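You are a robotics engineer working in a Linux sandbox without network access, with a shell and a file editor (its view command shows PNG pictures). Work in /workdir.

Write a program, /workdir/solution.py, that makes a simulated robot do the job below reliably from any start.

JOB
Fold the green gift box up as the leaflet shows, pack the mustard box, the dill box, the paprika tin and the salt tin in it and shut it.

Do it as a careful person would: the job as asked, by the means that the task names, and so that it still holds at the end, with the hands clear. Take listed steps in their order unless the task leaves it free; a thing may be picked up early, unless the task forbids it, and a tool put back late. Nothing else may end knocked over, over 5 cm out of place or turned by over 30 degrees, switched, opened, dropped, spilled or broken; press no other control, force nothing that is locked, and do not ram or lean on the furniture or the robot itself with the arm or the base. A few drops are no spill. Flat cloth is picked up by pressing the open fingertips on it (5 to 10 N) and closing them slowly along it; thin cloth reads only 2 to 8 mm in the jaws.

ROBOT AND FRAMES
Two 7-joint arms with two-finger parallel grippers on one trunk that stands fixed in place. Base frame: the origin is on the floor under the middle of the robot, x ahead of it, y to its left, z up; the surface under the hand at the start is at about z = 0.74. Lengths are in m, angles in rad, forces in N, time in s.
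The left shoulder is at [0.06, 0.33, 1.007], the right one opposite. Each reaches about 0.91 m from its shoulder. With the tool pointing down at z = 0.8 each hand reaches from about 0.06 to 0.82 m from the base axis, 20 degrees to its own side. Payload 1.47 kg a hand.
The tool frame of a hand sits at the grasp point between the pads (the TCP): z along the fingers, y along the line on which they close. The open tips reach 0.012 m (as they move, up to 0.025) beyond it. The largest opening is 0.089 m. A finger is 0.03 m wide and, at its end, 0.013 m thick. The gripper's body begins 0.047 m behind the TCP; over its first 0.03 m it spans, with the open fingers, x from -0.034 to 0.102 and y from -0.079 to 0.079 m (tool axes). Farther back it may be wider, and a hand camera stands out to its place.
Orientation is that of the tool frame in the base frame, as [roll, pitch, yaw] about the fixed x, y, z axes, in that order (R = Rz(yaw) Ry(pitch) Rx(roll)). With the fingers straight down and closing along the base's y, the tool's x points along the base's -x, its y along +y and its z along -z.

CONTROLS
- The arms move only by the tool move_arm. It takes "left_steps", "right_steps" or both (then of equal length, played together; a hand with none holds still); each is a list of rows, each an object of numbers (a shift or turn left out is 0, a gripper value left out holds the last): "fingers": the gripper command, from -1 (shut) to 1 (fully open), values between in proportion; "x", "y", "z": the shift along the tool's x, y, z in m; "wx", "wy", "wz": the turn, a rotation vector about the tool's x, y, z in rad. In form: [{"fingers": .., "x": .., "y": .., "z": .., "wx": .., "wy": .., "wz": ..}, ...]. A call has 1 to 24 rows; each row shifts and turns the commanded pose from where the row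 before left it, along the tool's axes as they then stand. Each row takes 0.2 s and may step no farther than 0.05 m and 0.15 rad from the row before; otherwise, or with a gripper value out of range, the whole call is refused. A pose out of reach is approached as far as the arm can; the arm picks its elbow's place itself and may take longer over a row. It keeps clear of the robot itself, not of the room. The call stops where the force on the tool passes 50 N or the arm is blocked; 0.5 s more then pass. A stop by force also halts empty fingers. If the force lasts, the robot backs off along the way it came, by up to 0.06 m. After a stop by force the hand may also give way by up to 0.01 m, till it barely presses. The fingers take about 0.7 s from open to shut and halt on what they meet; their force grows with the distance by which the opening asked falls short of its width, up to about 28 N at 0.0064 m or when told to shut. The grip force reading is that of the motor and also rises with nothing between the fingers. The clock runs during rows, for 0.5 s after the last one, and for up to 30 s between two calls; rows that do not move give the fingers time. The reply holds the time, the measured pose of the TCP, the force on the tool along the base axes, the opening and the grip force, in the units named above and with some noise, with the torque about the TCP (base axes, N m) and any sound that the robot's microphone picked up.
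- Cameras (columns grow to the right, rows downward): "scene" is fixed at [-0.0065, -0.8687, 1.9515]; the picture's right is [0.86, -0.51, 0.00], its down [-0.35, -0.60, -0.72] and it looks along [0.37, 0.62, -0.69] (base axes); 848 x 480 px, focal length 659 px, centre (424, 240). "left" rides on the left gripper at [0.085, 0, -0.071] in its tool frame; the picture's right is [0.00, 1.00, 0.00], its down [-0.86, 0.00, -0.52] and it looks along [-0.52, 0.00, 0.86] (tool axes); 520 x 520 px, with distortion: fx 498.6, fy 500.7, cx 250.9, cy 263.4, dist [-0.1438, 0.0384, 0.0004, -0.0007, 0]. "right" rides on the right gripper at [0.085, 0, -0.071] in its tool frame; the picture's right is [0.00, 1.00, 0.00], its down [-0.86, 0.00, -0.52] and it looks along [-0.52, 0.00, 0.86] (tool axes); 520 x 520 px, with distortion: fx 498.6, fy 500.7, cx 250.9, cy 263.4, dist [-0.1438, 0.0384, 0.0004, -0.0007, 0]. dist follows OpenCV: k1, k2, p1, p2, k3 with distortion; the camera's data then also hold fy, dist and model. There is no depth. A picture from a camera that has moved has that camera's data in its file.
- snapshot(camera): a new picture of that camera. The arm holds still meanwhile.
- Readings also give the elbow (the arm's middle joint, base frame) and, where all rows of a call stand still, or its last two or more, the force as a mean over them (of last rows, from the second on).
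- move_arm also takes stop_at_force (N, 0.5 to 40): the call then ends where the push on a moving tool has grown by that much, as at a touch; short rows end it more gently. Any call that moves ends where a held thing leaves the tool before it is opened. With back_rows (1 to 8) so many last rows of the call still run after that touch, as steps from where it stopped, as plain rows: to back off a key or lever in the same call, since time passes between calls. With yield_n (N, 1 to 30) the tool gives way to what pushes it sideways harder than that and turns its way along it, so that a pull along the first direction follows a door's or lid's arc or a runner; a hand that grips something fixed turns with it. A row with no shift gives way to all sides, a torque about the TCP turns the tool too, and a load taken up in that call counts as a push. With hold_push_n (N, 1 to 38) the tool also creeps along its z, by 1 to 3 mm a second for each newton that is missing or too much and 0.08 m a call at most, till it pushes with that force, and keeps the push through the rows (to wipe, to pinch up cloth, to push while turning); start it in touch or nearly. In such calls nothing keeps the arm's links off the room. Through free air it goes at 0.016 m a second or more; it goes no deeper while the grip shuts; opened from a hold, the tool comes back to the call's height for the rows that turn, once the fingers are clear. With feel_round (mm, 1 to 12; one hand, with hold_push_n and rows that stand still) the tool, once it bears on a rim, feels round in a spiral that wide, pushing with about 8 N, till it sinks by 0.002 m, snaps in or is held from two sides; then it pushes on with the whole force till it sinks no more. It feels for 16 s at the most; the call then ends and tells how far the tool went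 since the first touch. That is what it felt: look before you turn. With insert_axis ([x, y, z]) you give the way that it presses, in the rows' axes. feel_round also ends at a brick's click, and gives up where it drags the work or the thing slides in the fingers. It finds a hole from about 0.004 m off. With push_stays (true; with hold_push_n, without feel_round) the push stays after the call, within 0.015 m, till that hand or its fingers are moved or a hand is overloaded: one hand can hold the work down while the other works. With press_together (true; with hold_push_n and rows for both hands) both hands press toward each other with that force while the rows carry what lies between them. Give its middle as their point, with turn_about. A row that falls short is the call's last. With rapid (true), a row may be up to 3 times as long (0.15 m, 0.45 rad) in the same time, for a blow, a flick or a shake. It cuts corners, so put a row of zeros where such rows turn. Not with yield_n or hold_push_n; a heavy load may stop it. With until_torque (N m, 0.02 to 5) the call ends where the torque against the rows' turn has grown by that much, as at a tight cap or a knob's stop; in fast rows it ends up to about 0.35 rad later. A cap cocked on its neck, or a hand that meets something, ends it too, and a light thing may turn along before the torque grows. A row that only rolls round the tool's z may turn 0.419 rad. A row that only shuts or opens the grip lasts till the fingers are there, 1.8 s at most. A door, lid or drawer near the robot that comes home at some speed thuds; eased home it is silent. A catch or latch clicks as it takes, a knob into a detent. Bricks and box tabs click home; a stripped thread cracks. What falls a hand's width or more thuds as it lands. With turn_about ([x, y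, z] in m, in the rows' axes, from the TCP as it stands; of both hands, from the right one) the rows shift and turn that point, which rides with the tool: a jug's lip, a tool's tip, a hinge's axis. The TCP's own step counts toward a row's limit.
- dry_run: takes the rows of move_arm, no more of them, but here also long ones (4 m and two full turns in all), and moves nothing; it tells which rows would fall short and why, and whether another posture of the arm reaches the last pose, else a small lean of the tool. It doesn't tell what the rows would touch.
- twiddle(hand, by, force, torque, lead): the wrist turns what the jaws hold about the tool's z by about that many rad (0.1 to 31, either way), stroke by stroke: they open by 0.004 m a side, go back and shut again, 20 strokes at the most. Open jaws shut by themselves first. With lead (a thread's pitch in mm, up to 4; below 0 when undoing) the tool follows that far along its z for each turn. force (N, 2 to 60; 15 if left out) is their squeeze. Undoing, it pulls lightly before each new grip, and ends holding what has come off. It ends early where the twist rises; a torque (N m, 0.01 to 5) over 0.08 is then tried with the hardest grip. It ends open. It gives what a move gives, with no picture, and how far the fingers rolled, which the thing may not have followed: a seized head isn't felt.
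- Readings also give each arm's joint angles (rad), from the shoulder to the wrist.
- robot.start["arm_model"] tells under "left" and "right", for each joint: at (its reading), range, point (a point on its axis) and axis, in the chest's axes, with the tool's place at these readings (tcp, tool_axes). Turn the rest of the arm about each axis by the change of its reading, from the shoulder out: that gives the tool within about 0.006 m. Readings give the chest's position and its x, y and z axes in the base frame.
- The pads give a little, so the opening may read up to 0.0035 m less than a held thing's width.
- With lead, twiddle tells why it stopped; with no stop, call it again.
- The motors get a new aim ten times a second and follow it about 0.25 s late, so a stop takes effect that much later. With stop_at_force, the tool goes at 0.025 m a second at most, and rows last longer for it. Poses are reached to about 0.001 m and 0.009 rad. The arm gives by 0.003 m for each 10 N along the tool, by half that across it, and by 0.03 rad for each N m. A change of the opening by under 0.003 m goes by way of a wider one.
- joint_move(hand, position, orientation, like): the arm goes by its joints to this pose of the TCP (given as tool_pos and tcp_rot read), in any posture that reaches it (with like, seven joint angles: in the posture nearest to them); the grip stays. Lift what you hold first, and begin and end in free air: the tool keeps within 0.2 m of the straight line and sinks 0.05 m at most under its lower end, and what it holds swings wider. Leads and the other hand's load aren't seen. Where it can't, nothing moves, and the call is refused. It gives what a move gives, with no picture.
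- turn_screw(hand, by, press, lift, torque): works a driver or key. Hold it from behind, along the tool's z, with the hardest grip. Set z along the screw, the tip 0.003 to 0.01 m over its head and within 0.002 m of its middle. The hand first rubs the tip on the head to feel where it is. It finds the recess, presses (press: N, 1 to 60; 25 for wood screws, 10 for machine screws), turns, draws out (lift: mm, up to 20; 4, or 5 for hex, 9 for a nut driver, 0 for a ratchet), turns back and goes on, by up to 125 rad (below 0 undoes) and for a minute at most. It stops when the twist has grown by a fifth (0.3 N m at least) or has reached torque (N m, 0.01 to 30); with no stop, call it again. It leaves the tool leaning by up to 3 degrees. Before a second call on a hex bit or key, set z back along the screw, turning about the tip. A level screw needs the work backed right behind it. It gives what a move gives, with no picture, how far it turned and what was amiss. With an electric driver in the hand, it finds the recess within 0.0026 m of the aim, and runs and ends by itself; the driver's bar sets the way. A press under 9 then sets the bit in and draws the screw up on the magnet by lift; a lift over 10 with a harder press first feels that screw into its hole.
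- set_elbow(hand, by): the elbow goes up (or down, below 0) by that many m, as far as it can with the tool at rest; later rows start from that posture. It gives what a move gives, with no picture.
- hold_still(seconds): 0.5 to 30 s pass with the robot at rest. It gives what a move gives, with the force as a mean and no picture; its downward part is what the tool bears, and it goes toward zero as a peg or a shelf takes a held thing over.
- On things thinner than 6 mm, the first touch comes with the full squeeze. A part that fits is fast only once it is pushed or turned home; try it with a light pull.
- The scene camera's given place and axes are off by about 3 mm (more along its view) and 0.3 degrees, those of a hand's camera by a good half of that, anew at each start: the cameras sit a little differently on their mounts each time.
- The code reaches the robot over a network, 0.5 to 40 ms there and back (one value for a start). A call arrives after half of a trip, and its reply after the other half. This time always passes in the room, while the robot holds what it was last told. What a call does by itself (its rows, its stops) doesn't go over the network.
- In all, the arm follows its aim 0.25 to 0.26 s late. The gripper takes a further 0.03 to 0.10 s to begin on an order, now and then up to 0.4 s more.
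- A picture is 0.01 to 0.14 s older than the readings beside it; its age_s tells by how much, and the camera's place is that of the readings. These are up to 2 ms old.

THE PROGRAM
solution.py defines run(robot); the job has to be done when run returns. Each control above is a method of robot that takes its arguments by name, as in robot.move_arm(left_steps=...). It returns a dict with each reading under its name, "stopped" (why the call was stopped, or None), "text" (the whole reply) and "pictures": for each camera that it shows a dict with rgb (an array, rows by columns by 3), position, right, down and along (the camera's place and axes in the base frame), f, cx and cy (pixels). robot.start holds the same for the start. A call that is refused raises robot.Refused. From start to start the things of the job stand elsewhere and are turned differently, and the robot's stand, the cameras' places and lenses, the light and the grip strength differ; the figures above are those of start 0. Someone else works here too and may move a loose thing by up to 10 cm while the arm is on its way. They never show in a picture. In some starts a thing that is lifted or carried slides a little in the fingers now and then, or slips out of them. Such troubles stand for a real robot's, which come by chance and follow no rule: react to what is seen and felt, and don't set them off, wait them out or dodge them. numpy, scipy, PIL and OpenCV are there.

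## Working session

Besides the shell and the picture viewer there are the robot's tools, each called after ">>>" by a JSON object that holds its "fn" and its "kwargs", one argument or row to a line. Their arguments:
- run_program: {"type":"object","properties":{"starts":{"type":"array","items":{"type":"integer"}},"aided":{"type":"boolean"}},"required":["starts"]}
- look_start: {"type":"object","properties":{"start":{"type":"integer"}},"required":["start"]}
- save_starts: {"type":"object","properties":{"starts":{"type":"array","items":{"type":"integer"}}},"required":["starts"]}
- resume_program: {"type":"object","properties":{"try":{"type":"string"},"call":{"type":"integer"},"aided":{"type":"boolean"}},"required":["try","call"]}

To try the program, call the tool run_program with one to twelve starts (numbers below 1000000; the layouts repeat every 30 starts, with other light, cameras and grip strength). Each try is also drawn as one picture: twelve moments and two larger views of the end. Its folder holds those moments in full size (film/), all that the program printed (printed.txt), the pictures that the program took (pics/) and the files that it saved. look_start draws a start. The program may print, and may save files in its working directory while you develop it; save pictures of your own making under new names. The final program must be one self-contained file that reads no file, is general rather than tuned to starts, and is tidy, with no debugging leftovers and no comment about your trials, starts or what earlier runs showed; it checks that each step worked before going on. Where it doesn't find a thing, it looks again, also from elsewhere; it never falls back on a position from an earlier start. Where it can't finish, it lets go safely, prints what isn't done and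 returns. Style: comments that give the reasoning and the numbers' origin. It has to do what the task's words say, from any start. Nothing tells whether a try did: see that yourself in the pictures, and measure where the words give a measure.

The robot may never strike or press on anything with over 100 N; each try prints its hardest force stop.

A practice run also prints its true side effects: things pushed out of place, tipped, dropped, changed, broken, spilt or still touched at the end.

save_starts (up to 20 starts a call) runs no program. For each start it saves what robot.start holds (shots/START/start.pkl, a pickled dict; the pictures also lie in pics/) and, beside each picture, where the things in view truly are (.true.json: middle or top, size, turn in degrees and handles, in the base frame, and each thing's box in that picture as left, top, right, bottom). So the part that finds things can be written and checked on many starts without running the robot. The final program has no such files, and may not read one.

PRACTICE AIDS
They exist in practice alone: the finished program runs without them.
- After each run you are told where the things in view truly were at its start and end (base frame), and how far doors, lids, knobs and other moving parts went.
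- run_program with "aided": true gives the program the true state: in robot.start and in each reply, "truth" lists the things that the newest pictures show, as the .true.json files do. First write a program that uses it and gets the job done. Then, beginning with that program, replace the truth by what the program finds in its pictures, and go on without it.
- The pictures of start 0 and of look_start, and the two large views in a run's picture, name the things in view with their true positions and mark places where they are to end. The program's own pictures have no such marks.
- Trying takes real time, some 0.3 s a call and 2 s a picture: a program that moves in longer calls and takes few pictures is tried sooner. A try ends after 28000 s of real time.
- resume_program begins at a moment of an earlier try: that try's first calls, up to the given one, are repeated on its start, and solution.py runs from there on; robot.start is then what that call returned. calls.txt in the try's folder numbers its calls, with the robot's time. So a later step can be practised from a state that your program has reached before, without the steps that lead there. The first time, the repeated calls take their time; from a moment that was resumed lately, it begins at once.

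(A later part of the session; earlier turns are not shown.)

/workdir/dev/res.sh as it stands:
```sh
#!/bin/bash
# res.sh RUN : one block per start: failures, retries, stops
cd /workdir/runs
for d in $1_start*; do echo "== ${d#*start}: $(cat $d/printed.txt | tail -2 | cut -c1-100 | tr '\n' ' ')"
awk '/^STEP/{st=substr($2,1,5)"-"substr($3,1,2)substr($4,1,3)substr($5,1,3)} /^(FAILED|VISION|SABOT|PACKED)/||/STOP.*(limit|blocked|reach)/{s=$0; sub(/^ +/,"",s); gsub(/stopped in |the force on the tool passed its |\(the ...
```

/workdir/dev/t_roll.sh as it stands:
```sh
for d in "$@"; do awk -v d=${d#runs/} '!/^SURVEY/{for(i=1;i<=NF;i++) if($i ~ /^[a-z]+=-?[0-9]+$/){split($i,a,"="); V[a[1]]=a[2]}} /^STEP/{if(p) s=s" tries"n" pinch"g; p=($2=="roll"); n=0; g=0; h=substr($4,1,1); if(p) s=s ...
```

>>> {"fn": "run_program", "kwargs": {
  "starts": [25,14,15,17,8,19,21,22],
  "aided": true
}}

```text
start 25: the program ran to its end; ended at 925 s after 434 calls; force stops 0; side effects: none; picture: runs/042_start25/film.png
truly, at the start (base frame, m): green gift box middle [0.598, 0.339, 0.741], turned -68.0 degrees; mustard box middle [0.612, -0.032, 0.753], turned -9.0 degrees; green gift box inside top [0.601, 0.341, 0.743], turned -68.0 degrees; dill box middle [0.713, -0.132, 0.753], turned -9.0 degrees; paprika tin middle [0.729, -0.057, 0.753], turned -18.0 degrees; salt tin middle [0.596, -0.107, 0.753], turned -18.0 degrees; seasoning tray middle [0.662, -0.082, 0.746], turned -12.0 degrees; green gift box front wall middle [0.518, 0.306, 0.741], turned to 0.0 degrees (shut 90.0, open 0.0); green gift box left front ear middle [0.473, 0.417, 0.741], turned to -0.0 degrees (shut 90.0, open 0.0); green gift box right front ear middle [0.564, 0.196, 0.741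], turned to -0.0 degrees (shut 90.0, open 0.0); green gift box left outer wall middle [0.549, 0.458, 0.741], turned to -0.0 degrees (shut 90.0, open 0.0); green gift box left wall top middle [0.536, 0.49, 0.741], turned to 0.0 degrees (shut 90.0, open 0.0); green gift box right outer wall middle [0.647, 0.22, 0.741], turned to -0.0 degrees (shut 90.0, open 0.0); green gift box left inner wall middle [0.523, 0.521, 0.741], turned to 0.0 degrees (shut 90.0, open 0.0); green gift box right wall top middle [0.66, 0.188, 0.741], turned to 0.0 degrees (shut 90.0, open 0.0)
truly, at the end (base frame, m): green gift box middle [0.56, 0.16, 0.741], turned -98.0 degrees; green gift box left wall top middle [0.573, 0.254, 0.803], turned to 80.0 degrees (shut 90.0, open 0.0); green gift box left outer wall middle [0.574, 0.257, 0.772], turned to 89.6 degrees (shut 90.0, open 0.0); green gift box left lid wing middle [0.571, 0.241, 0.781], turned to 103.1 degrees (shut 90.0, open 0.0); green gift box left inner wall middle [0.573, 0.25, 0.774], turned to 99.2 degrees (shut 90.0, open 0.0); green gift box tuck flap middle [0.507, 0.167, 0.777], turned to 91.4 degrees (shut 90.0, open 0.0); green gift box front wall middle [0.504, 0.167, 0.772], turned to 89.2 degrees (shut 90.0, open 0.0); green gift box lid middle [0.561, 0.16, 0.803], turned to 88.2 degrees (shut 90.0, open 0.0)
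truly, parts that move: green gift box front wall turns from 90 (shut) to 0 (open) degrees: 0 at the start, 0 to 152.3 on the way, 89.2 at the end; green gift box left front ear turns from 90 (shut) to 0 (open) degrees: -0 at the start, -49.6 to 153.1 on the way, 89.5 at the end; green gift box right front ear turns from 90 (shut) to 0 (open) degrees: -0 at the start, -49.6 to 152.1 on the way, 89.5 at the end; green gift box left outer wall turns from 90 (shut) to 0 (open) degrees: -0 at the start, -1.7 to 90.4 on the way, 89.6 at the end; green gift box left wall top turns from 90 (shut) to 0 (open) degrees: 0 at the start, -0.2 to 99.2 on the way, 80 at the end; green gift box right outer wall turns from 90 (shut) to 0 (open) degrees: -0 at the start, -0 to 90.4 on the way, 89.6 at the end; green gift box left inner wall turns from 90 (shut) to 0 (open) degrees: 0 at the start, -0.1 to 109.8 on the way, 99.2 at the end; green gift box right wall top turns from 90 (shut) to 0 (open) degrees: 0 at the start, 0 to 99.3 on the way, 82.4 at the end
The box is folded, packed and shut.

start 14: the program ran to its end; ended at 869 s after 391 calls; force stops 0; side effects: none; picture: runs/042_start14/film.png
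truly, at the start (base frame, m): green gift box middle [0.569, 0.252, 0.741], turned -98.0 degrees; mustard box middle [0.683, -0.102, 0.753], turned -46.0 degrees; green gift box inside top [0.573, 0.252, 0.743], turned -98.0 degrees; dill box middle [0.703, -0.242, 0.753], turned -46.0 degrees; paprika tin middle [0.761, -0.193, 0.753], turned -55.0 degrees; salt tin middle [0.625, -0.152, 0.753], turned -55.0 degrees; green gift box right front ear middle [0.469, 0.145, 0.741], turned to -0.0 degrees (shut 90.0, open 0.0); green gift box right outer wall middle [0.552, 0.124, 0.741], turned to -0.0 degrees (shut 90.0, open 0.0); green gift box right wall top middle [0.548, 0.091, 0.741], turned to 0.0 degrees (shut 90.0, open 0.0); green gift box front wall middle [0.483, 0.264, 0.741], turned to 0.0 degrees (shut 90.0, open 0.0); green gift box right inner wall middle [0.544, 0.058, 0.741], turned to 0.0 degrees (shut 90.0, open 0.0); green gift box right back ear middle [0.638, 0.122, 0.741], turned to 0.0 degrees (shut 90.0, open 0.0); green gift box back wall middle [0.656, 0.241, 0.741], turned to -0.0 degrees (shut 90.0, open 0.0); green gift box left front ear middle [0.5, 0.382, 0.741], turned to -0.0 degrees (shut 90.0, open 0.0); green gift box left outer wall middle [0.586, 0.38, 0.741], turned to -0.0 degrees (shut 90.0, open 0.0); green gift box right lid wing middle [0.727, 0.121, 0.741], turned to 0.0 degrees (shut 90.0, open 0.0)
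truly, at the end (base frame, m): green gift box middle [0.527, 0.179, 0.741], turned -91.0 degrees; green gift box left wall top middle [0.529, 0.274, 0.803], turned to 83.6 degrees (shut 90.0, open 0.0); green gift box left front ear middle [0.496, 0.274, 0.772], turned to 89.5 degrees (shut 90.0, open 0.0); green gift box left outer wall middle [0.529, 0.277, 0.772], turned to 89.6 degrees (shut 90.0, open 0.0); green gift box left inner wall middle [0.529, 0.27, 0.773], turned to 95.7 degrees (shut 90.0, open 0.0); green gift box left lid wing middle [0.529, 0.261, 0.778], turned to 103.1 degrees (shut 90.0, open 0.0); green gift box lid middle [0.527, 0.179, 0.8], turned to 91.1 degrees (shut 90.0, open 0.0); green gift box front wall middle [0.469, 0.18, 0.772], turned to 86.9 degrees (shut 90.0, open 0.0); green gift box tuck flap middle [0.473, 0.18, 0.771], turned to 88.4 degrees (shut 90.0, open 0.0); green gift box back wall middle [0.583, 0.178, 0.772], turned to 91.3 degrees (shut 90.0, open 0.0); red napkin middle [0.616, -0.696, 0.762]
truly, parts that move: green gift box right front ear turns from 90 (shut) to 0 (open) degrees: -0 at the start, -41.4 to 155.1 on the way, 89.5 at the end; green gift box right outer wall turns from 90 (shut) to 0 (open) degrees: -0 at the start, -0 to 90.4 on the way, 89.6 at the end; green gift box right wall top turns from 90 (shut) to 0 (open) degrees: 0 at the start, 0 to 99.4 on the way, 80.2 at the end; green gift box front wall turns from 90 (shut) to 0 (open) degrees: 0 at the start, 0 to 151.2 on the way, 86.9 at the end; green gift box right inner wall turns from 90 (shut) to 0 (open) degrees: 0 at the start, 0 to 109.6 on the way, 99.1 at the end; green gift box right back ear turns from 90 (shut) to 0 (open)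 degrees: 0 at the start, -78.5 to 152 on the way, 89.5 at the end; green gift box back wall turns from 90 (shut) to 0 (open) degrees: -0 at the start, -0 to 162.4 on the way, 91.3 at the end; green gift box left front ear turns from 90 (shut) to 0 (open) degrees: -0 at the start, -41.4 to 152.6 on the way, 89.5 at the end
The box is folded, packed and shut.

start 15: the program ran to its end; ended at 814 s after 371 calls; force stops 0; side effects: none; picture: runs/042_start15/film.png
truly, at the start (base frame, m): green gift box middle [0.548, 0.232, 0.741], turned -103.0 degrees; mustard box middle [0.609, -0.131, 0.753], turned 27.0 degrees; green gift box inside top [0.552, 0.231, 0.743], turned -103.0 degrees; dill box middle [0.75, -0.152, 0.753], turned 27.0 degrees; paprika tin middle [0.719, -0.082, 0.753], turned 18.0 degrees; salt tin middle [0.64, -0.201, 0.753], turned 18.0 degrees; green gift box right front ear middle [0.436, 0.135, 0.741], turned to -0.0 degrees (shut 90.0, open 0.0); seasoning tray middle [0.68, -0.142, 0.746], turned 24.0 degrees; green gift box right outer wall middle [0.518, 0.106, 0.741], turned to -0.0 degrees (shut 90.0, open 0.0); green gift box front wall middle [0.463, 0.252, 0.741], turned to 0.0 degrees (shut 90.0, open 0.0); green gift box right wall top middle [0.51, 0.073, 0.741], turned to 0.0 degrees (shut 90.0, open 0.0); green gift box right inner wall middle [0.502, 0.041, 0.741], turned to 0.0 degrees (shut 90.0, open 0.0); green gift box right back ear middle [0.603, 0.095, 0.741], turned to 0.0 degrees (shut 90.0, open 0.0); green gift box back wall middle [0.632, 0.211, 0.741], turned to -0.0 degrees (shut 90.0, open 0.0); green gift box left front ear middle [0.492, 0.368, 0.741], turned to -0.0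 degrees (shut 90.0, open 0.0); green gift box left outer wall middle [0.578, 0.357, 0.741], turned to -0.0 degrees (shut 90.0, open 0.0)
truly, at the end (base frame, m): green gift box middle [0.531, 0.141, 0.741], turned -90.0 degrees; mustard box middle [0.537, 0.173, 0.752], turned -179.0 degrees; green gift box inside top [0.535, 0.141, 0.743], turned -90.0 degrees; dill box middle [0.531, 0.108, 0.752], turned 0.0 degrees; paprika tin middle [0.533, 0.106, 0.77], turned -1.0 degrees; salt tin middle [0.537, -0.067, 0.749], turned 145.0 degrees; green gift box left wall top middle [0.53, 0.236, 0.803], turned to 82.5 degrees (shut 90.0, open 0.0); green gift box left lid wing middle [0.622, 0.251, 0.846], turned to 0.1 degrees (shut 90.0, open 0.0); green gift box left outer wall middle [0.53, 0.239, 0.772], turned to 89.6 degrees (shut 90.0, open 0.0); green gift box left inner wall middle [0.53, 0.232, 0.773], turned to 96.8 degrees (shut 90.0, open 0.0); green gift box front wall middle [0.474, 0.141, 0.772], turned to 89.7 degrees (shut 90.0, open 0.0); green gift box lid middle [0.622, 0.141, 0.845], turned to -38.3 degrees (shut 90.0, open 0.0); green gift box tuck flap middle [0.673, 0.141, 0.909], turned to 0.1 degrees (shut 90.0, open 0.0)
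truly, parts that move: green gift box right front ear turns from 90 (shut) to 0 (open) degrees: -0 at the start, -49.1 to 154.7 on the way, 89.5 at the end; green gift box right outer wall turns from 90 (shut) to 0 (open) degrees: -0 at the start, -0 to 90.4 on the way, 89.6 at the end; green gift box front wall turns from 90 (shut) to 0 (open) degrees: 0 at the start, 0 to 151.9 on the way, 89.7 at the end; green gift box right wall top turns from 90 (shut) to 0 (open) degrees: 0 at the start, 0 to 99.3 on the way, 83.1 at the end; green gift box right inner wall turns from 90 (shut) to 0 (open) degrees: 0 at the start, 0 to 108.6 on the way, 96.2 at the end; green gift box right back ear turns from 90 (shut) to 0 (open) degrees: 0 at the start, -78.8 to 151.3 on the way, 89.5 at the end; green gift box back wall turns from 90 (shut) to 0 (open) degrees: -0 at the start, -0 to 162.5 on the way, 89.6 at the end; green gift box left front ear turns from 90 (shut) to 0 (open) degrees: -0 at the start, -49.1 to 151.5 on the way, 89.5 at the end
Stopped, as the salt tin is not to be seen. Not done: pack the salt tin, bend the lid's wings and tuck flap, shut the lid.

start 17: the program ran to its end; ended at 901 s after 340 calls; force stops 0; side effects: none; picture: runs/042_start17/film.png
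truly, at the start (base frame, m): green gift box middle [0.551, 0.143, 0.741], turned -107.0 degrees; mustard box middle [0.567, -0.27, 0.753], turned -16.0 degrees; green gift box inside top [0.554, 0.142, 0.743], turned -107.0 degrees; dill box middle [0.657, -0.38, 0.753], turned -16.0 degrees; paprika tin middle [0.681, -0.308, 0.753], turned -25.0 degrees; salt tin middle [0.543, -0.342, 0.753], turned -25.0 degrees; green gift box right front ear middle [0.434, 0.054, 0.741], turned to -0.0 degrees (shut 90.0, open 0.0); green gift box front wall middle [0.468, 0.169, 0.741], turned to 0.0 degrees (shut 90.0, open 0.0); green gift box right outer wall middle [0.513, 0.02, 0.741], turned to -0.0 degrees (shut 90.0, open 0.0); green gift box right wall top middle [0.503, -0.013, 0.741], turned to 0.0 degrees (shut 90.0, open 0.0); green gift box right inner wall middle [0.493, -0.044, 0.741], turned to 0.0 degrees (shut 90.0, open 0.0); green gift box right back ear middle [0.597, 0.003, 0.741], turned to 0.0 degrees (shut 90.0, open 0.0); green gift box back wall middle [0.634, 0.118, 0.741], turned to -0.0 degrees (shut 90.0, open 0.0); green gift box left front ear middle [0.504, 0.283, 0.741], turned to -0.0 degrees (shut 90.0, open 0.0); green gift box left outer wall middle [0.588, 0.267, 0.741], turned to -0.0 degrees (shut 90.0, open 0.0); green gift box right lid wing middle [0.684, -0.012, 0.741], turned to 0.0 degrees (shut 90.0, open 0.0)
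truly, at the end (base frame, m): green gift box middle [0.531, 0.143, 0.741], turned -90.0 degrees; mustard box middle [0.542, 0.003, 0.761], turned -109.0 degrees; green gift box inside top [0.535, 0.142, 0.743], turned -90.0 degrees; dill box middle [0.657, -0.38, 0.753], turned -16.0 degrees; paprika tin middle [0.681, -0.308, 0.753], turned -25.0 degrees; salt tin middle [0.543, -0.342, 0.753], turned -25.0 degrees; green gift box left wall top middle [0.532, 0.238, 0.803], turned to 83.2 degrees (shut 90.0, open 0.0); green gift box left lid wing middle [0.621, 0.251, 0.847], turned to 0.1 degrees (shut 90.0, open 0.0); green gift box left outer wall middle [0.532, 0.241, 0.772], turned to 89.6 degrees (shut 90.0, open 0.0); green gift box left inner wall middle [0.532, 0.234, 0.773], turned to 96.0 degrees (shut 90.0, open 0.0); seasoning tray middle [0.612, -0.325, 0.746], turned -19.0 degrees; green gift box front wall middle [0.473, 0.143, 0.772], turned to 87.0 degrees (shut 90.0, open 0.0); green gift box lid middle [0.62, 0.142, 0.846], turned to -38.2 degrees (shut 90.0, open 0.0); green gift box tuck flap middle [0.669, 0.141, 0.912], turned to 0.4 degrees (shut 90.0, open 0.0); red napkin middle [0.616, -0.696, 0.762]
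truly, parts that move: green gift box right front ear turns from 90 (shut) to 0 (open) degrees: -0 at the start, -38.7 to 91.1 on the way, 89.5 at the end; green gift box front wall turns from 90 (shut) to 0 (open) degrees: 0 at the start, 0 to 149.5 on the way, 87 at the end; green gift box right outer wall turns from 90 (shut) to 0 (open) degrees: -0 at the start, -0 to 90.4 on the way, 89.6 at the end; green gift box right wall top turns from 90 (shut) to 0 (open) degrees: 0 at the start, 0 to 85.3 on the way, 79.5 at the end; green gift box right inner wall turns from 90 (shut) to 0 (open) degrees: 0 at the start, 0 to 110.9 on the way, 99.7 at the end; green gift box right back ear turns from 90 (shut) to 0 (open) degrees: 0 at the start, -78.8 to 156.2 on the way, 89.5 at the end; green gift box back wall turns from 90 (shut) to 0 (open) degrees: -0 at the start, -0 to 163 on the way, 91 at the end; green gift box left front ear turns from 90 (shut) to 0 (open) degrees: -0 at the start, -38.7 to 150.7 on the way, 89.5 at the end
Stopped, as the mustard box is not to be seen. Not done: pack the mustard box, pack the dill box, pack the paprika tin, pack the salt tin, bend the lid's wings and tuck flap, shut the lid.

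start 8: the program ran to its end; ended at 832 s after 373 calls; force stops 0; side effects: none; picture: runs/042_start8/film.png
truly, at the start (base frame, m): green gift box middle [0.59, 0.11, 0.741], turned -118.0 degrees; mustard box middle [0.661, -0.234, 0.753], turned -90.0 degrees; green gift box inside top [0.594, 0.108, 0.743], turned -118.0 degrees; dill box middle [0.579, -0.35, 0.753], turned -90.0 degrees; paprika tin middle [0.655, -0.354, 0.753], turned -99.0 degrees; salt tin middle [0.585, -0.23, 0.753], turned -99.0 degrees; green gift box right front ear middle [0.458, 0.044, 0.741], turned to -0.0 degrees (shut 90.0, open 0.0); green gift box front wall middle [0.513, 0.151, 0.741], turned to 0.0 degrees (shut 90.0, open 0.0); green gift box right outer wall middle [0.53, -0.004, 0.741], turned to -0.0 degrees (shut 90.0, open 0.0); green gift box right wall top middle [0.514, -0.034, 0.741], turned to 0.0 degrees (shut 90.0, open 0.0); green gift box right inner wall middle [0.499, -0.063, 0.741], turned to 0.0 degrees (shut 90.0, open 0.0); seasoning tray middle [0.62, -0.292, 0.746], turned -93.0 degrees; green gift box left front ear middle [0.57, 0.256, 0.741], turned to -0.0 degrees (shut 90.0, open 0.0); green gift box right back ear middle [0.61, -0.036, 0.741], turned to 0.0 degrees (shut 90.0, open 0.0); green gift box back wall middle [0.667, 0.07, 0.741], turned to -0.0 degrees (shut 90.0, open 0.0)
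truly, at the end (base frame, m): green gift box middle [0.529, 0.201, 0.741], turned -92.0 degrees; green gift box left wall top middle [0.532, 0.296, 0.803], turned to 82.3 degrees (shut 90.0, open 0.0); green gift box left front ear middle [0.499, 0.297, 0.772], turned to 89.5 degrees (shut 90.0, open 0.0); green gift box left outer wall middle [0.532, 0.3, 0.772], turned to 89.6 degrees (shut 90.0, open 0.0); green gift box left lid wing middle [0.532, 0.283, 0.779], turned to 103.0 degrees (shut 90.0, open 0.0); green gift box left inner wall middle [0.532, 0.293, 0.773], turned to 97.0 degrees (shut 90.0, open 0.0); green gift box lid middle [0.529, 0.201, 0.801], turned to 90.3 degrees (shut 90.0, open 0.0); green gift box front wall middle [0.472, 0.203, 0.772], turned to 88.0 degrees (shut 90.0, open 0.0); green gift box tuck flap middle [0.475, 0.203, 0.772], turned to 89.3 degrees (shut 90.0, open 0.0); seasoning tray middle [0.62, -0.292, 0.746], turned -93.0 degrees; green gift box back wall middle [0.585, 0.2, 0.772], turned to 91.3 degrees (shut 90.0, open 0.0); green gift box right wall top middle [0.526, 0.106, 0.803], turned to 82.8 degrees (shut 90.0, open 0.0); green gift box right front ear middle [0.494, 0.107, 0.772], turned to 89.5 degrees (shut 90.0, open 0.0); green gift box right inner wall middle [0.527, 0.11, 0.773], turned to 96.5 degrees (shut 90.0, open 0.0)
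truly, parts that move: green gift box right front ear turns from 90 (shut) to 0 (open) degrees: -0 at the start, -45.3 to 155.6 on the way, 89.5 at the end; green gift box front wall turns from 90 (shut) to 0 (open) degrees: 0 at the start, 0 to 150.8 on the way, 88 at the end; green gift box right outer wall turns from 90 (shut) to 0 (open) degrees: -0 at the start, -0 to 90.4 on the way, 89.6 at the end; green gift box right wall top turns from 90 (shut) to 0 (open) degrees: 0 at the start, 0 to 99.1 on the way, 82.8 at the end; green gift box right inner wall turns from 90 (shut) to 0 (open) degrees: 0 at the start, 0 to 109.4 on the way, 96.5 at the end; green gift box left front ear turns from 90 (shut) to 0 (open) degrees: -0 at the start, -45.3 to 154.3 on the way, 89.5 at the end; green gift box right back ear turns from 90 (shut) to 0 (open) degrees: 0 at the start, -78.5 to 153 on the way, 89.5 at the end; green gift box back wall turns from 90 (shut) to 0 (open) degrees: -0 at the start, -0 to 162.4 on the way, 91.3 at the end
The box is folded, packed and shut.

start 19: the program ran to its end; ended at 813 s after 351 calls; force stops 0; side effects: none; picture: runs/042_start19/film.png
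truly, at the start (base frame, m): green gift box middle [0.498, 0.256, 0.741], turned -104.0 degrees; mustard box middle [0.616, -0.198, 0.753], turned -45.0 degrees; green gift box inside top [0.502, 0.255, 0.743], turned -104.0 degrees; dill box middle [0.639, -0.338, 0.753], turned -45.0 degrees; paprika tin middle [0.696, -0.288, 0.753], turned -54.0 degrees; salt tin middle [0.559, -0.249, 0.753], turned -54.0 degrees; green gift box right outer wall middle [0.467, 0.131, 0.741], turned to -0.0 degrees (shut 90.0, open 0.0); green gift box right front ear middle [0.386, 0.161, 0.741], turned to -0.0 degrees (shut 90.0, open 0.0); green gift box front wall middle [0.414, 0.277, 0.741], turned to 0.0 degrees (shut 90.0, open 0.0); green gift box right wall top middle [0.458, 0.098, 0.741], turned to 0.0 degrees (shut 90.0, open 0.0); green gift box right back ear middle [0.552, 0.119, 0.741], turned to 0.0 degrees (shut 90.0, open 0.0); green gift box back wall middle [0.583, 0.235, 0.741], turned to -0.0 degrees (shut 90.0, open 0.0); green gift box right inner wall middle [0.45, 0.066, 0.741], turned to 0.0 degrees (shut 90.0, open 0.0); seasoning tray middle [0.628, -0.268, 0.746], turned -48.0 degrees; green gift box left outer wall middle [0.53, 0.381, 0.741], turned to -0.0 degrees (shut 90.0, open 0.0); green gift box left front ear middle [0.444, 0.393, 0.741], turned to -0.0 degrees (shut 90.0, open 0.0)
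truly, at the end (base frame, m): green gift box middle [0.479, 0.199, 0.741], turned -75.0 degrees; green gift box inside top [0.483, 0.2, 0.743], turned -75.0 degrees; paprika tin middle [0.696, -0.287, 0.753], turned -54.0 degrees; green gift box left lid wing middle [0.541, 0.328, 0.846], turned to 0.1 degrees (shut 90.0, open 0.0); green gift box left wall top middle [0.455, 0.291, 0.803], turned to 85.6 degrees (shut 90.0, open 0.0); green gift box left front ear middle [0.423, 0.283, 0.772], turned to 89.5 degrees (shut 90.0, open 0.0); green gift box left outer wall middle [0.454, 0.295, 0.772], turned to 89.5 degrees (shut 90.0, open 0.0); green gift box left inner wall middle [0.456, 0.288, 0.773], turned to 93.7 degrees (shut 90.0, open 0.0); green gift box left back ear middle [0.486, 0.299, 0.771], turned to 89.5 degrees (shut 90.0, open 0.0); green gift box tuck flap middle [0.618, 0.235, 0.909], turned to 0.2 degrees (shut 90.0, open 0.0); green gift box lid middle [0.568, 0.222, 0.845], turned to -38.3 degrees (shut 90.0, open 0.0); green gift box front wall middle [0.423, 0.185, 0.772], turned to 87.0 degrees (shut 90.0, open 0.0); green gift box back wall middle [0.534, 0.213, 0.772], turned to 89.2 degrees (shut 90.0, open 0.0); red napkin middle [0.566, -0.696, 0.762]; seasoning tray middle [0.628, -0.268, 0.746], turned -48.0 degrees; green gift box right wall top middle [0.503, 0.107, 0.803], turned to 83.8 degrees (shut 90.0, open 0.0)
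truly, parts that move: green gift box right outer wall turns from 90 (shut) to 0 (open) degrees: -0 at the start, -0 to 90.4 on the way, 89.6 at the end; green gift box right front ear turns from 90 (shut) to 0 (open) degrees: -0 at the start, -52.7 to 151.3 on the way, 89.5 at the end; green gift box front wall turns from 90 (shut) to 0 (open) degrees: 0 at the start, 0 to 152.9 on the way, 87 at the end; green gift box right wall top turns from 90 (shut) to 0 (open) degrees: 0 at the start, 0 to 99.4 on the way, 83.8 at the end; green gift box right back ear turns from 90 (shut) to 0 (open) degrees: 0 at the start, -77 to 150.8 on the way, 89.5 at the end; green gift box back wall turns from 90 (shut) to 0 (open) degrees: -0 at the start, -0 to 161.9 on the way, 89.2 at the end; green gift box right inner wall turns from 90 (shut) to 0 (open) degrees: 0 at the start, 0 to 108.7 on the way, 95.5 at the end; green gift box left outer wall turns from 90 (shut) to 0 (open) degrees: -0 at the start, -2.8 to 90.4 on the way, 89.5 at the end
Stopped, as the right hand cannot get to [526.  -0. 850.]. Not done: pack the mustard box, pack the dill box, pack the paprika tin, pack the salt tin, bend the lid's wings and tuck flap, shut the lid.

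start 21: the program ran to its end; ended at 738 s after 338 calls; force stops 0; side effects: none; picture: runs/042_start21/film.png
truly, at the start (base frame, m): green gift box middle [0.582, 0.114, 0.741], turned -74.0 degrees; mustard box middle [0.679, -0.301, 0.753], turned -16.0 degrees; green gift box inside top [0.586, 0.115, 0.743], turned -74.0 degrees; dill box middle [0.768, -0.412, 0.753], turned -16.0 degrees; paprika tin middle [0.792, -0.34, 0.753], turned -25.0 degrees; salt tin middle [0.654, -0.373, 0.753], turned -25.0 degrees; green gift box front wall middle [0.498, 0.089, 0.741], turned to 0.0 degrees (shut 90.0, open 0.0); green gift box right front ear middle [0.533, -0.026, 0.741], turned to -0.0 degrees (shut 90.0, open 0.0); green gift box left front ear middle [0.466, 0.205, 0.741], turned to -0.0 degrees (shut 90.0, open 0.0); green gift box right outer wall middle [0.618, -0.01, 0.741], turned to -0.0 degrees (shut 90.0, open 0.0); green gift box right wall top middle [0.628, -0.043, 0.741], turned to 0.0 degrees (shut 90.0, open 0.0); green gift box left outer wall middle [0.545, 0.237, 0.741], turned to -0.0 degrees (shut 90.0, open 0.0); green gift box right inner wall middle [0.637, -0.075, 0.741], turned to 0.0 degrees (shut 90.0, open 0.0); green gift box left wall top middle [0.536, 0.27, 0.741], turned to 0.0 degrees (shut 90.0, open 0.0)
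truly, at the end (base frame, m): green gift box middle [0.525, 0.142, 0.741], turned -89.0 degrees; green gift box left wall top middle [0.524, 0.237, 0.803], turned to 80.2 degrees (shut 90.0, open 0.0); green gift box left front ear middle [0.49, 0.237, 0.772], turned to 89.5 degrees (shut 90.0, open 0.0); green gift box left outer wall middle [0.524, 0.241, 0.772], turned to 89.6 degrees (shut 90.0, open 0.0); green gift box left inner wall middle [0.524, 0.233, 0.774], turned to 99.0 degrees (shut 90.0, open 0.0); green gift box left lid wing middle [0.524, 0.224, 0.78], turned to 103.0 degrees (shut 90.0, open 0.0); green gift box lid middle [0.525, 0.142, 0.802], turned to 89.8 degrees (shut 90.0, open 0.0); green gift box tuck flap middle [0.471, 0.141, 0.773], turned to 89.6 degrees (shut 90.0, open 0.0); green gift box front wall middle [0.467, 0.141, 0.772], turned to 85.9 degrees (shut 90.0, open 0.0)
truly, parts that move: green gift box front wall turns from 90 (shut) to 0 (open) degrees: 0 at the start, 0 to 150.3 on the way, 85.9 at the end; green gift box right front ear turns from 90 (shut) to 0 (open) degrees: -0 at the start, -42.1 to 151.2 on the way, 89.5 at the end; green gift box left front ear turns from 90 (shut) to 0 (open) degrees: -0 at the start, -42.1 to 155.5 on the way, 89.5 at the end; green gift box right outer wall turns from 90 (shut) to 0 (open) degrees: -0 at the start, -0 to 90.4 on the way, 89.6 at the end; green gift box right wall top turns from 90 (shut) to 0 (open) degrees: 0 at the start, 0 to 99 on the way, 80.5 at the end; green gift box left outer wall turns from 90 (shut) to 0 (open) degrees: -0 at the start, -1.7 to 90.4 on the way, 89.6 at the end; green gift box right inner wall turns from 90 (shut) to 0 (open) degrees: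 0 at the start, 0 to 109.8 on the way, 98.8 at the end; green gift box left wall top turns from 90 (shut) to 0 (open) degrees: 0 at the start, 0 to 99.1 on the way, 80.2 at the end
The box is folded, packed and shut.

start 22: the program ran to its end; ended at 808 s after 363 calls; force stops 1, the hardest at 50 N; side effects: none; picture: runs/042_start22/film.png
truly, at the start (base frame, m): green gift box middle [0.54, 0.17, 0.741], turned -72.0 degrees; mustard box middle [0.541, -0.169, 0.753], turned 20.0 degrees; green gift box inside top [0.544, 0.171, 0.743], turned -72.0 degrees; dill box middle [0.677, -0.208, 0.753], turned 20.0 degrees; paprika tin middle [0.656, -0.135, 0.753], turned 11.0 degrees; salt tin middle [0.562, -0.242, 0.753], turned 11.0 degrees; green gift box front wall middle [0.458, 0.143, 0.741], turned to 0.0 degrees (shut 90.0, open 0.0); green gift box left front ear middle [0.421, 0.257, 0.741], turned to -0.0 degrees (shut 90.0, open 0.0); green gift box right front ear middle [0.496, 0.03, 0.741], turned to -0.0 degrees (shut 90.0, open 0.0); green gift box left outer wall middle [0.5, 0.293, 0.741], turned to -0.0 degrees (shut 90.0, open 0.0); green gift box left wall top middle [0.489, 0.325, 0.741], turned to 0.0 degrees (shut 90.0, open 0.0); green gift box right outer wall middle [0.58, 0.047, 0.741], turned to -0.0 degrees (shut 90.0, open 0.0); green gift box back wall middle [0.623, 0.197, 0.741], turned to -0.0 degrees (shut 90.0, open 0.0); green gift box left inner wall middle [0.479, 0.357, 0.741], turned to 0.0 degrees (shut 90.0, open 0.0); green gift box right wall top middle [0.591, 0.015, 0.741], turned to 0.0 degrees (shut 90.0, open 0.0); green gift box left back ear middle [0.584, 0.311, 0.741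], turned to 0.0 degrees (shut 90.0, open 0.0)
truly, at the end (base frame, m): green gift box middle [0.536, 0.139, 0.741], turned -90.0 degrees; green gift box left wall top middle [0.536, 0.234, 0.803], turned to 84.2 degrees (shut 90.0, open 0.0); green gift box left outer wall middle [0.536, 0.238, 0.772], turned to 89.6 degrees (shut 90.0, open 0.0); green gift box left lid wing middle [0.536, 0.221, 0.781], turned to 103.1 degrees (shut 90.0, open 0.0); green gift box left inner wall middle [0.536, 0.231, 0.773], turned to 95.1 degrees (shut 90.0, open 0.0); green gift box tuck flap middle [0.482, 0.139, 0.777], turned to 91.4 degrees (shut 90.0, open 0.0); green gift box lid middle [0.536, 0.139, 0.803], turned to 88.2 degrees (shut 90.0, open 0.0); green gift box front wall middle [0.479, 0.14, 0.772], turned to 89.1 degrees (shut 90.0, open 0.0)
truly, parts that move: green gift box front wall turns from 90 (shut) to 0 (open) degrees: 0 at the start, 0 to 150.3 on the way, 89.1 at the end; green gift box left front ear turns from 90 (shut) to 0 (open) degrees: -0 at the start, -42.2 to 154.2 on the way, 89.5 at the end; green gift box right front ear turns from 90 (shut) to 0 (open) degrees: -0 at the start, -42.2 to 153.4 on the way, 89.5 at the end; green gift box left outer wall turns from 90 (shut) to 0 (open) degrees: -0 at the start, -1.7 to 90.4 on the way, 89.6 at the end; green gift box left wall top turns from 90 (shut) to 0 (open) degrees: 0 at the start, 0 to 99.3 on the way, 84.2 at the end; green gift box right outer wall turns from 90 (shut) to 0 (open) degrees: -0 at the start, -0 to 90.4 on the way, 89.6 at the end; green gift box back wall turns from 90 (shut) to 0 (open) degrees: -0 at the start, -0 to 162.3 on the way, 91.3 at the end; green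 gift box left inner wall turns from 90 (shut) to 0 (open) degrees: 0 at the start, 0 to 109.4 on the way, 95.1 at the end
The box is folded, packed and shut.
```

```bash
cd /workdir; dev/res.sh 042 | grep -v "PACKED.*True True"; bash dev/t_roll.sh runs/042_start*
```

```text
== 14: The box is folded, packed and shut. 
   pack-thmusbox: SABOTAGE ('fall', 156, 0, 0, 0)
   pack-thmusbox: FAILED sabotage
   pack-thmusbox: PACKED mustard box False False 122,4,9,-179,0
   pack-thmusbox: PACKED mustard box False False 121,5,9,-179,0
   pack-thpaptin: SABOTAGE ('fall', 92, 0, 0, 0)
   pack-thpaptin: FAILED sabotage
   pack-thpaptin: PACKED paprika tin False False 127,-2,9,-71,0
   pack-thpaptin: PACKED paprika tin False False 127,-4,9,-71,0
== 15: Stopped, as the salt tin is not to be seen. Not done: pack the salt tin, bend the lid's wings and tu 
   pack-thdilbox: SABOTAGE ('fall', 105, 0, 35, 0)
   pack-thdilbox: FAILED sabotage
   pack-thdilbox: PACKED dill box False False 144,8,9,40,0
   pack-thdilbox: PACKED dill box False False 144,7,9,40,0
   pack-thsaltin: SABOTAGE ('fall', 133, 0, 0, 0)
   pack-thsaltin: FAILED sabotage
   pack-thsaltin: PACKED salt tin False False 208,6,9,145,180
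   pack-thsaltin: PACKED salt tin False False 207,5,9,145,180
   pack-thsaltin: FAILED the salt tin is not to be seen
   pack-thsaltin: PACKED salt tin False False 208,6,9,145,180
   pack-thsaltin: PACKED salt tin False False 208,5,9,145,180
   pack-thsaltin: FAILED the salt tin is not to be seen
   pack-thsaltin: PACKED salt tin False False 208,6,9,144,180
   pack-thsaltin: PACKED salt tin False False 208,4,9,144,180
   pack-thsaltin: FAILED the salt tin is not to be seen
   pack-thsaltin: PACKED salt tin False False 208,6,9,145,180
   pack-thsaltin: PACKED salt tin False False 208,4,9,145,180
   pack-thsaltin: FAILED the salt tin is not to be seen
   pack-thsaltin: PACKED salt tin False False 208,6,9,145,180
   pack-thsaltin: PACKED salt tin False False 207,4,9,145,180
== 17: Stopped, as the mustard box is not to be seen. Not done: pack the mustard box, pack the dill box, pa 
   raise-thfrowal: FAILED the front wall's edge has slipped off the fingers
   pack-thmusbox: SABOTAGE ('fall', 168, 0, 60, 0)
   pack-thmusbox: FAILED sabotage
   pack-thmusbox: PACKED mustard box False False 140,11,21,-109,90
   pack-thmusbox: PACKED mustard box False False 140,14,21,-109,90
   pack-thmusbox: FAILED the mustard box is not to be seen
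   pack-thmusbox: PACKED mustard box False False 140,11,21,-109,90
   pack-thmusbox: PACKED mustard box False False 139,14,21,-109,90
   pack-thmusbox: FAILED the mustard box is not to be seen
   pack-thmusbox: PACKED mustard box False False 140,11,21,-109,90
   pack-thmusbox: PACKED mustard box False False 140,13,21,-109,90
   pack-thmusbox: FAILED the mustard box is not to be seen
   pack-thmusbox: PACKED mustard box False False 140,11,21,-109,90
   pack-thmusbox: PACKED mustard box False False 139,14,21,-109,90
   pack-thmusbox: FAILED the mustard box is not to be seen
   pack-thmusbox: PACKED mustard box False False 140,11,21,-109,90
   pack-thmusbox: PACKED mustard box False False 140,14,21,-109,90
== 19: Stopped, as the right hand cannot get to [526.  -0. 850.]. Not done: pack the mustard box, pack the  
   raise-thfrowal: FAILED the front wall's edge has slipped off the fingers
   lift-thbacwal: STOP row 4 (left hand): the arm was blocked (forearm on something outside)
   lift-thbacwal: FAILED the left hand was row 4 (left hand): the arm was blocked (forearm on something outside)
   pack-thmusbox: FAILED the right hand cannot get to [531.   1. 847.]
   pack-thmusbox: PACKED mustard box False False 418,30,13,-63,0
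   pack-thmusbox: PACKED mustard box False False 417,35,13,-63,0
   pack-thmusbox: FAILED the right hand cannot get to [531.   1. 847.]
   pack-thmusbox: PACKED mustard box False False 418,32,13,-63,0
   pack-thmusbox: PACKED mustard box False False 417,37,13,-63,0
   pack-thmusbox: FAILED the right hand cannot get to [526.  -1. 850.]
   pack-thmusbox: PACKED mustard box False False 419,33,13,-60,0
   pack-thmusbox: PACKED mustard box False False 418,38,13,-60,0
   pack-thmusbox: FAILED the right hand cannot get to [526.  -1. 850.]
   pack-thmusbox: PACKED mustard box False False 418,33,13,-61,0
   pack-thmusbox: PACKED mustard box False False 417,38,13,-61,0
   pack-thmusbox: FAILED the right hand cannot get to [526.  -0. 850.]
   pack-thmusbox: PACKED mustard box False False 419,34,13,-66,0
   pack-thmusbox: PACKED mustard box False False 418,39,13,-66,0
== 21: The box is folded, packed and shut. 
== 22: The box is folded, packed and shut. 
   raise-thfrowal: STOP row 7 (left hand): limit at 50 N 
== 25: The box is folded, packed and shut. 
   raise-thfrowal: STOP row 12 (right hand): the arm was blocked
== 8: The box is folded, packed and shut. 
   pack-thdilbox: SABOTAGE ('fall', 92, 0, 0, 0)
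   pack-thdilbox: FAILED sabotage
   pack-thdilbox: PACKED dill box False False 127,4,9,-178,0
   pack-thdilbox: PACKED dill box False False 127,4,9,-178,0
042_start14  | fw88 bw91 e88,86 tries1 pinch1 | fw87 bw91 e87,87 tries1 pinch1
042_start15  | fw89 bw90 e88,86 tries1 pinch1 | fw88 bw90 e86,87 tries1 pinch1
042_start17  | fw89 bw92 e91,89 tries1 pinch2 | fw88 bw92 e86,86 tries1 pinch1
042_start19  | fw90 bw90 e86,86 tries1 pinch1 | fw88 bw90 e86,87 tries1 pinch1
042_start21  | fw87 bw91 e84,87 tries1 pinch1 | fw86 bw91 e89,87 tries1 pinch1
042_start22  | fw90 bw92 e88,88 tries1 pinch2 | fw90 bw91 e88,87 tries1 pinch1
042_start25  | fw90 bw88 e86,87 tries2 pinch1 | fw89 bw87 e91,88 tries1 pinch1
042_start8  | fw88 bw91 e88,87 tries1 pinch1 | fw88 bw91 e88,86 tries1 pinch1
```

```bash
cd /workdir; sed -n '/^STEP lift the back/,/^STEP crease/p' runs/042_start19/log.txt | cut -c1-150 | head -30; grep "BLANK\|TRAY" runs/042_start19/log.txt; grep -n "SURVEY" runs/042_start19/log.txt | sed -n 2,3p; sed -n '/^STEP pack the mus/,$p' runs/042_start19/log.txt | cut -c1-150 | head -14
```

```text
STEP lift the back wall call 64 cpu29
PLACE 479,140,0 cpu3.3
65 t156 move<travel:1862 l 0,-56,91 F 0,0,0 o45 H0 box -1,0,0,0 
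66 snap left picture_<reach 
67 t158 move<reach:1862 l 2,-57,31 F 0,0,0 o45 H0 box -1,0,0,0 
68 t159 move<grip:1863 l 2,-57,29 F 0,1,0 o3 H-1 box -1,-1,0,0 fw=90
69 t164 move<slide_box:1864 l 168,25,29 F 0,-1,0 o3 H0 box 113,11,101,0 
70 t165 move<slide_box:1864 l 166,30,30 F 1,0,0 o3 H-0 box 113,11,107,0 
71 t166 move<grip:1866 l 1,-56,31 F 0,0,0 o45 H-0 box -1,1,0,0 
72 t167 move<withdraw:1867 l 0,-57,100 F 1,0,0 o45 H-1 box -1,1,0,0 
73 t170 move<travel:1868 l -28,108,346 F 0,-1,0 o88 H0 box -1,1,0,0 
74 snap left picture_<look_at 
SURVEY 476,140,0 box 2,1,0,0  cpu0.2
75 t172 move<travel:1273 l -98,300,288 F 0,-1,0 o88 H0 box 2,1,0,0 
76 t176 move<travel:1273 r -1,-13,56 F -1,-1,0 o0 H-0 box 2,1,0,0 
77 snap right picture_<reach 
78 t178 move<reach:1273 r 0,9,12 F 0,0,0 o0 H-0 box 2,1,0,0 
79 t180 push<hold_down:1273 r 0,7,9 F -2,-1,23 o0 H1 box 2,1,0,0 fw=89
80 t184 move<travel:1274 l -1,305,62 F 0,0,0 o46 H23 box 2,1,0,0 
81 t185 move<reach:1274 l 0,305,12 F 0,1,0 o46 H21 box 2,1,0,0 
82 t186 move<find_edge:1275 l 1,305,5 F 0,0,-1 o46 H24 box 2,1,0,0 
   TEXT stopped in row 4 (left hand): the force on the tool changed by as much as was asked; the commanded pose now lies on the row's line, as far alo
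83 t187 touch<find_edge:1275 l -1,305,0 F -1,1,0 o46 H22 box 2,1,0,0 
84 t189 push<find_edge:1275 l 0,300,0 F 0,4,0 o46 H23 box 2,1,0,0 
85 t191 push<find_edge:1275 l -1,300,0 F 0,6,0 o46 H23 box 2,1,0,0 
86 t192 push<push:1275 l -1,300,10 F 0,5,0 o46 H21 box 2,1,0,0 bw=2 l=2
87 t194 push<push:1275 l 4,300,3 F 0,4,0 o46 H23 box 2,1,0,0 
88 t196 push<push:1275 l 2,281,16 F 1,1,0 o46 H23 box 2,1,0,0 bw=6 l=5 tf=1
   TEXT the left forearm leant on something, up to 53 N
   TEXT hardest press of base, trunk or arm so far: 53 N
BLANK 498,255,-104 box -1,0,0,0 edge 384.0 [0.3 1.  1.8] [-1.4  2.3 -1. ] cpu5
TRAY [ 627.4 -267.7  132. ] s -2,0 d -1,-1 m 0,-1 p -1,0 cpu18
74:SURVEY 501,252,-107 box -1,0,0,0 fw=89(89) lfe=-27(-27) rfe=-23(-27) cpu0.8
87:SURVEY 476,140,0 box 2,1,0,0  cpu0.2
STEP pack the mustard box call 272 cpu51
273 t583 move<withdraw:1603 r 67,-31,96 F 0,0,0 o0 H-1 box 0,0,1,0 
274 t585 move<travel:1604 l -258,-35,287 F 0,0,1 o89 H0 box 0,0,1,0 
275 t588 move<travel:1604 r 8,41,413 F 0,0,0 o89 H0 box 0,0,1,0 
276 snap right picture_<look_at 
SURVEY 478,198,-76 box 0,1,1,0 l=-42(-38) cpu0.6
277 t593 move<travel:1607 r 419,35,77 F 1,0,0 o60 H-0 box 0,1,1,0 
278 snap right picture_<take 
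279 t595 move<take:1607 r 419,37,43 F 0,0,-1 o60 H-0 box 0,1,1,0 
280 t598 touch<take:1607 r 419,37,12 F 0,0,0 o60 H0 box 0,1,1,0 
281 t599 move<grip:1607 r 419,37,9 F 1,-1,0 o42 H1 box 0,1,1,0 
282 t602 move<act:1613 r 419,36,83 F 0,0,0 o42 H-0 box 0,1,1,0 m@418,35,87/0
FAILED the right hand cannot get to [531.   1. 847.]
283 t602 move<grip:0 r 419,36,88 F 0,1,0 o67 H-0 box 0,1,1,0 m@417,35,13/0
```

```bash
cd /workdir; ls; wc -l src/*.py; mkdir -p dev/src_042 && cp src/*.py dev/src_042/; ls dev; ls runs | tail -30
```

```text
dev
pics
runs
shots
solution.py
src
start0
   179 src/a_geometry.py
   310 src/b_arms.py
   298 src/c_vision.py
   187 src/d_scene.py
   833 src/e_steps.py
   103 src/f_job.py
     2 src/y_fixed.py
   133 src/z_dev.py
  2045 total
comp.py
d_steps_old.py
data.py
e1.py
e2.py
e3.py
e4.py
e5.py
e6.py
e7.py
ed.py
edges.json
edges.py
fake.py
fk.py
grid.py
hand.py
kp.py
lay.py
lg.sh
lib0.py
lib1.py
m.png
mk.sh
mkres.py
model.txt
mont.py
o1.txt
o2.txt
ortho.png
ortho.py
ortho_raw.png
pl.sh
plan.py
planA.py
res.py
res.sh
sheet.py
sheet0.png
sheet12.png
sheet18.png
sheet24.png
sheet6.png
smoke_exp.py
src_026
src_029
src_031
src_033
src_034
src_036
src_039
src_042
src_pre_scene
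src_vis1
sum.sh
t_all.py
t_arm.py
t_dark.py
t_gap.py
t_gap2.py
t_inbox.py
t_lid.py
t_lid2.py
t_pack.py
t_raise.py
t_roll.sh
t_salt.py
t_shut.py
top.py
v0.py
vv.py
x1.py
x2.py
x3.py
x4.py
x5.py
x6.py
x7.py
x_cur.py
x_drag.py
x_probe.py
x_sab.py
x_sab2.py
x_sab3.py
z_dev_old.py
037_start20
037_start25
037_start3
038_start1
038_start16
038_start20
038_start3
039_start0
039_start12
039_start16
039_start18
039_start20
039_start7
040_start0
040_start11
040_start16
040_start25
040_start27
040_start7
040_start8
040_start9
041_start25
042_start14
042_start15
042_start17
042_start19
042_start21
042_start22
042_start25
042_start8
```

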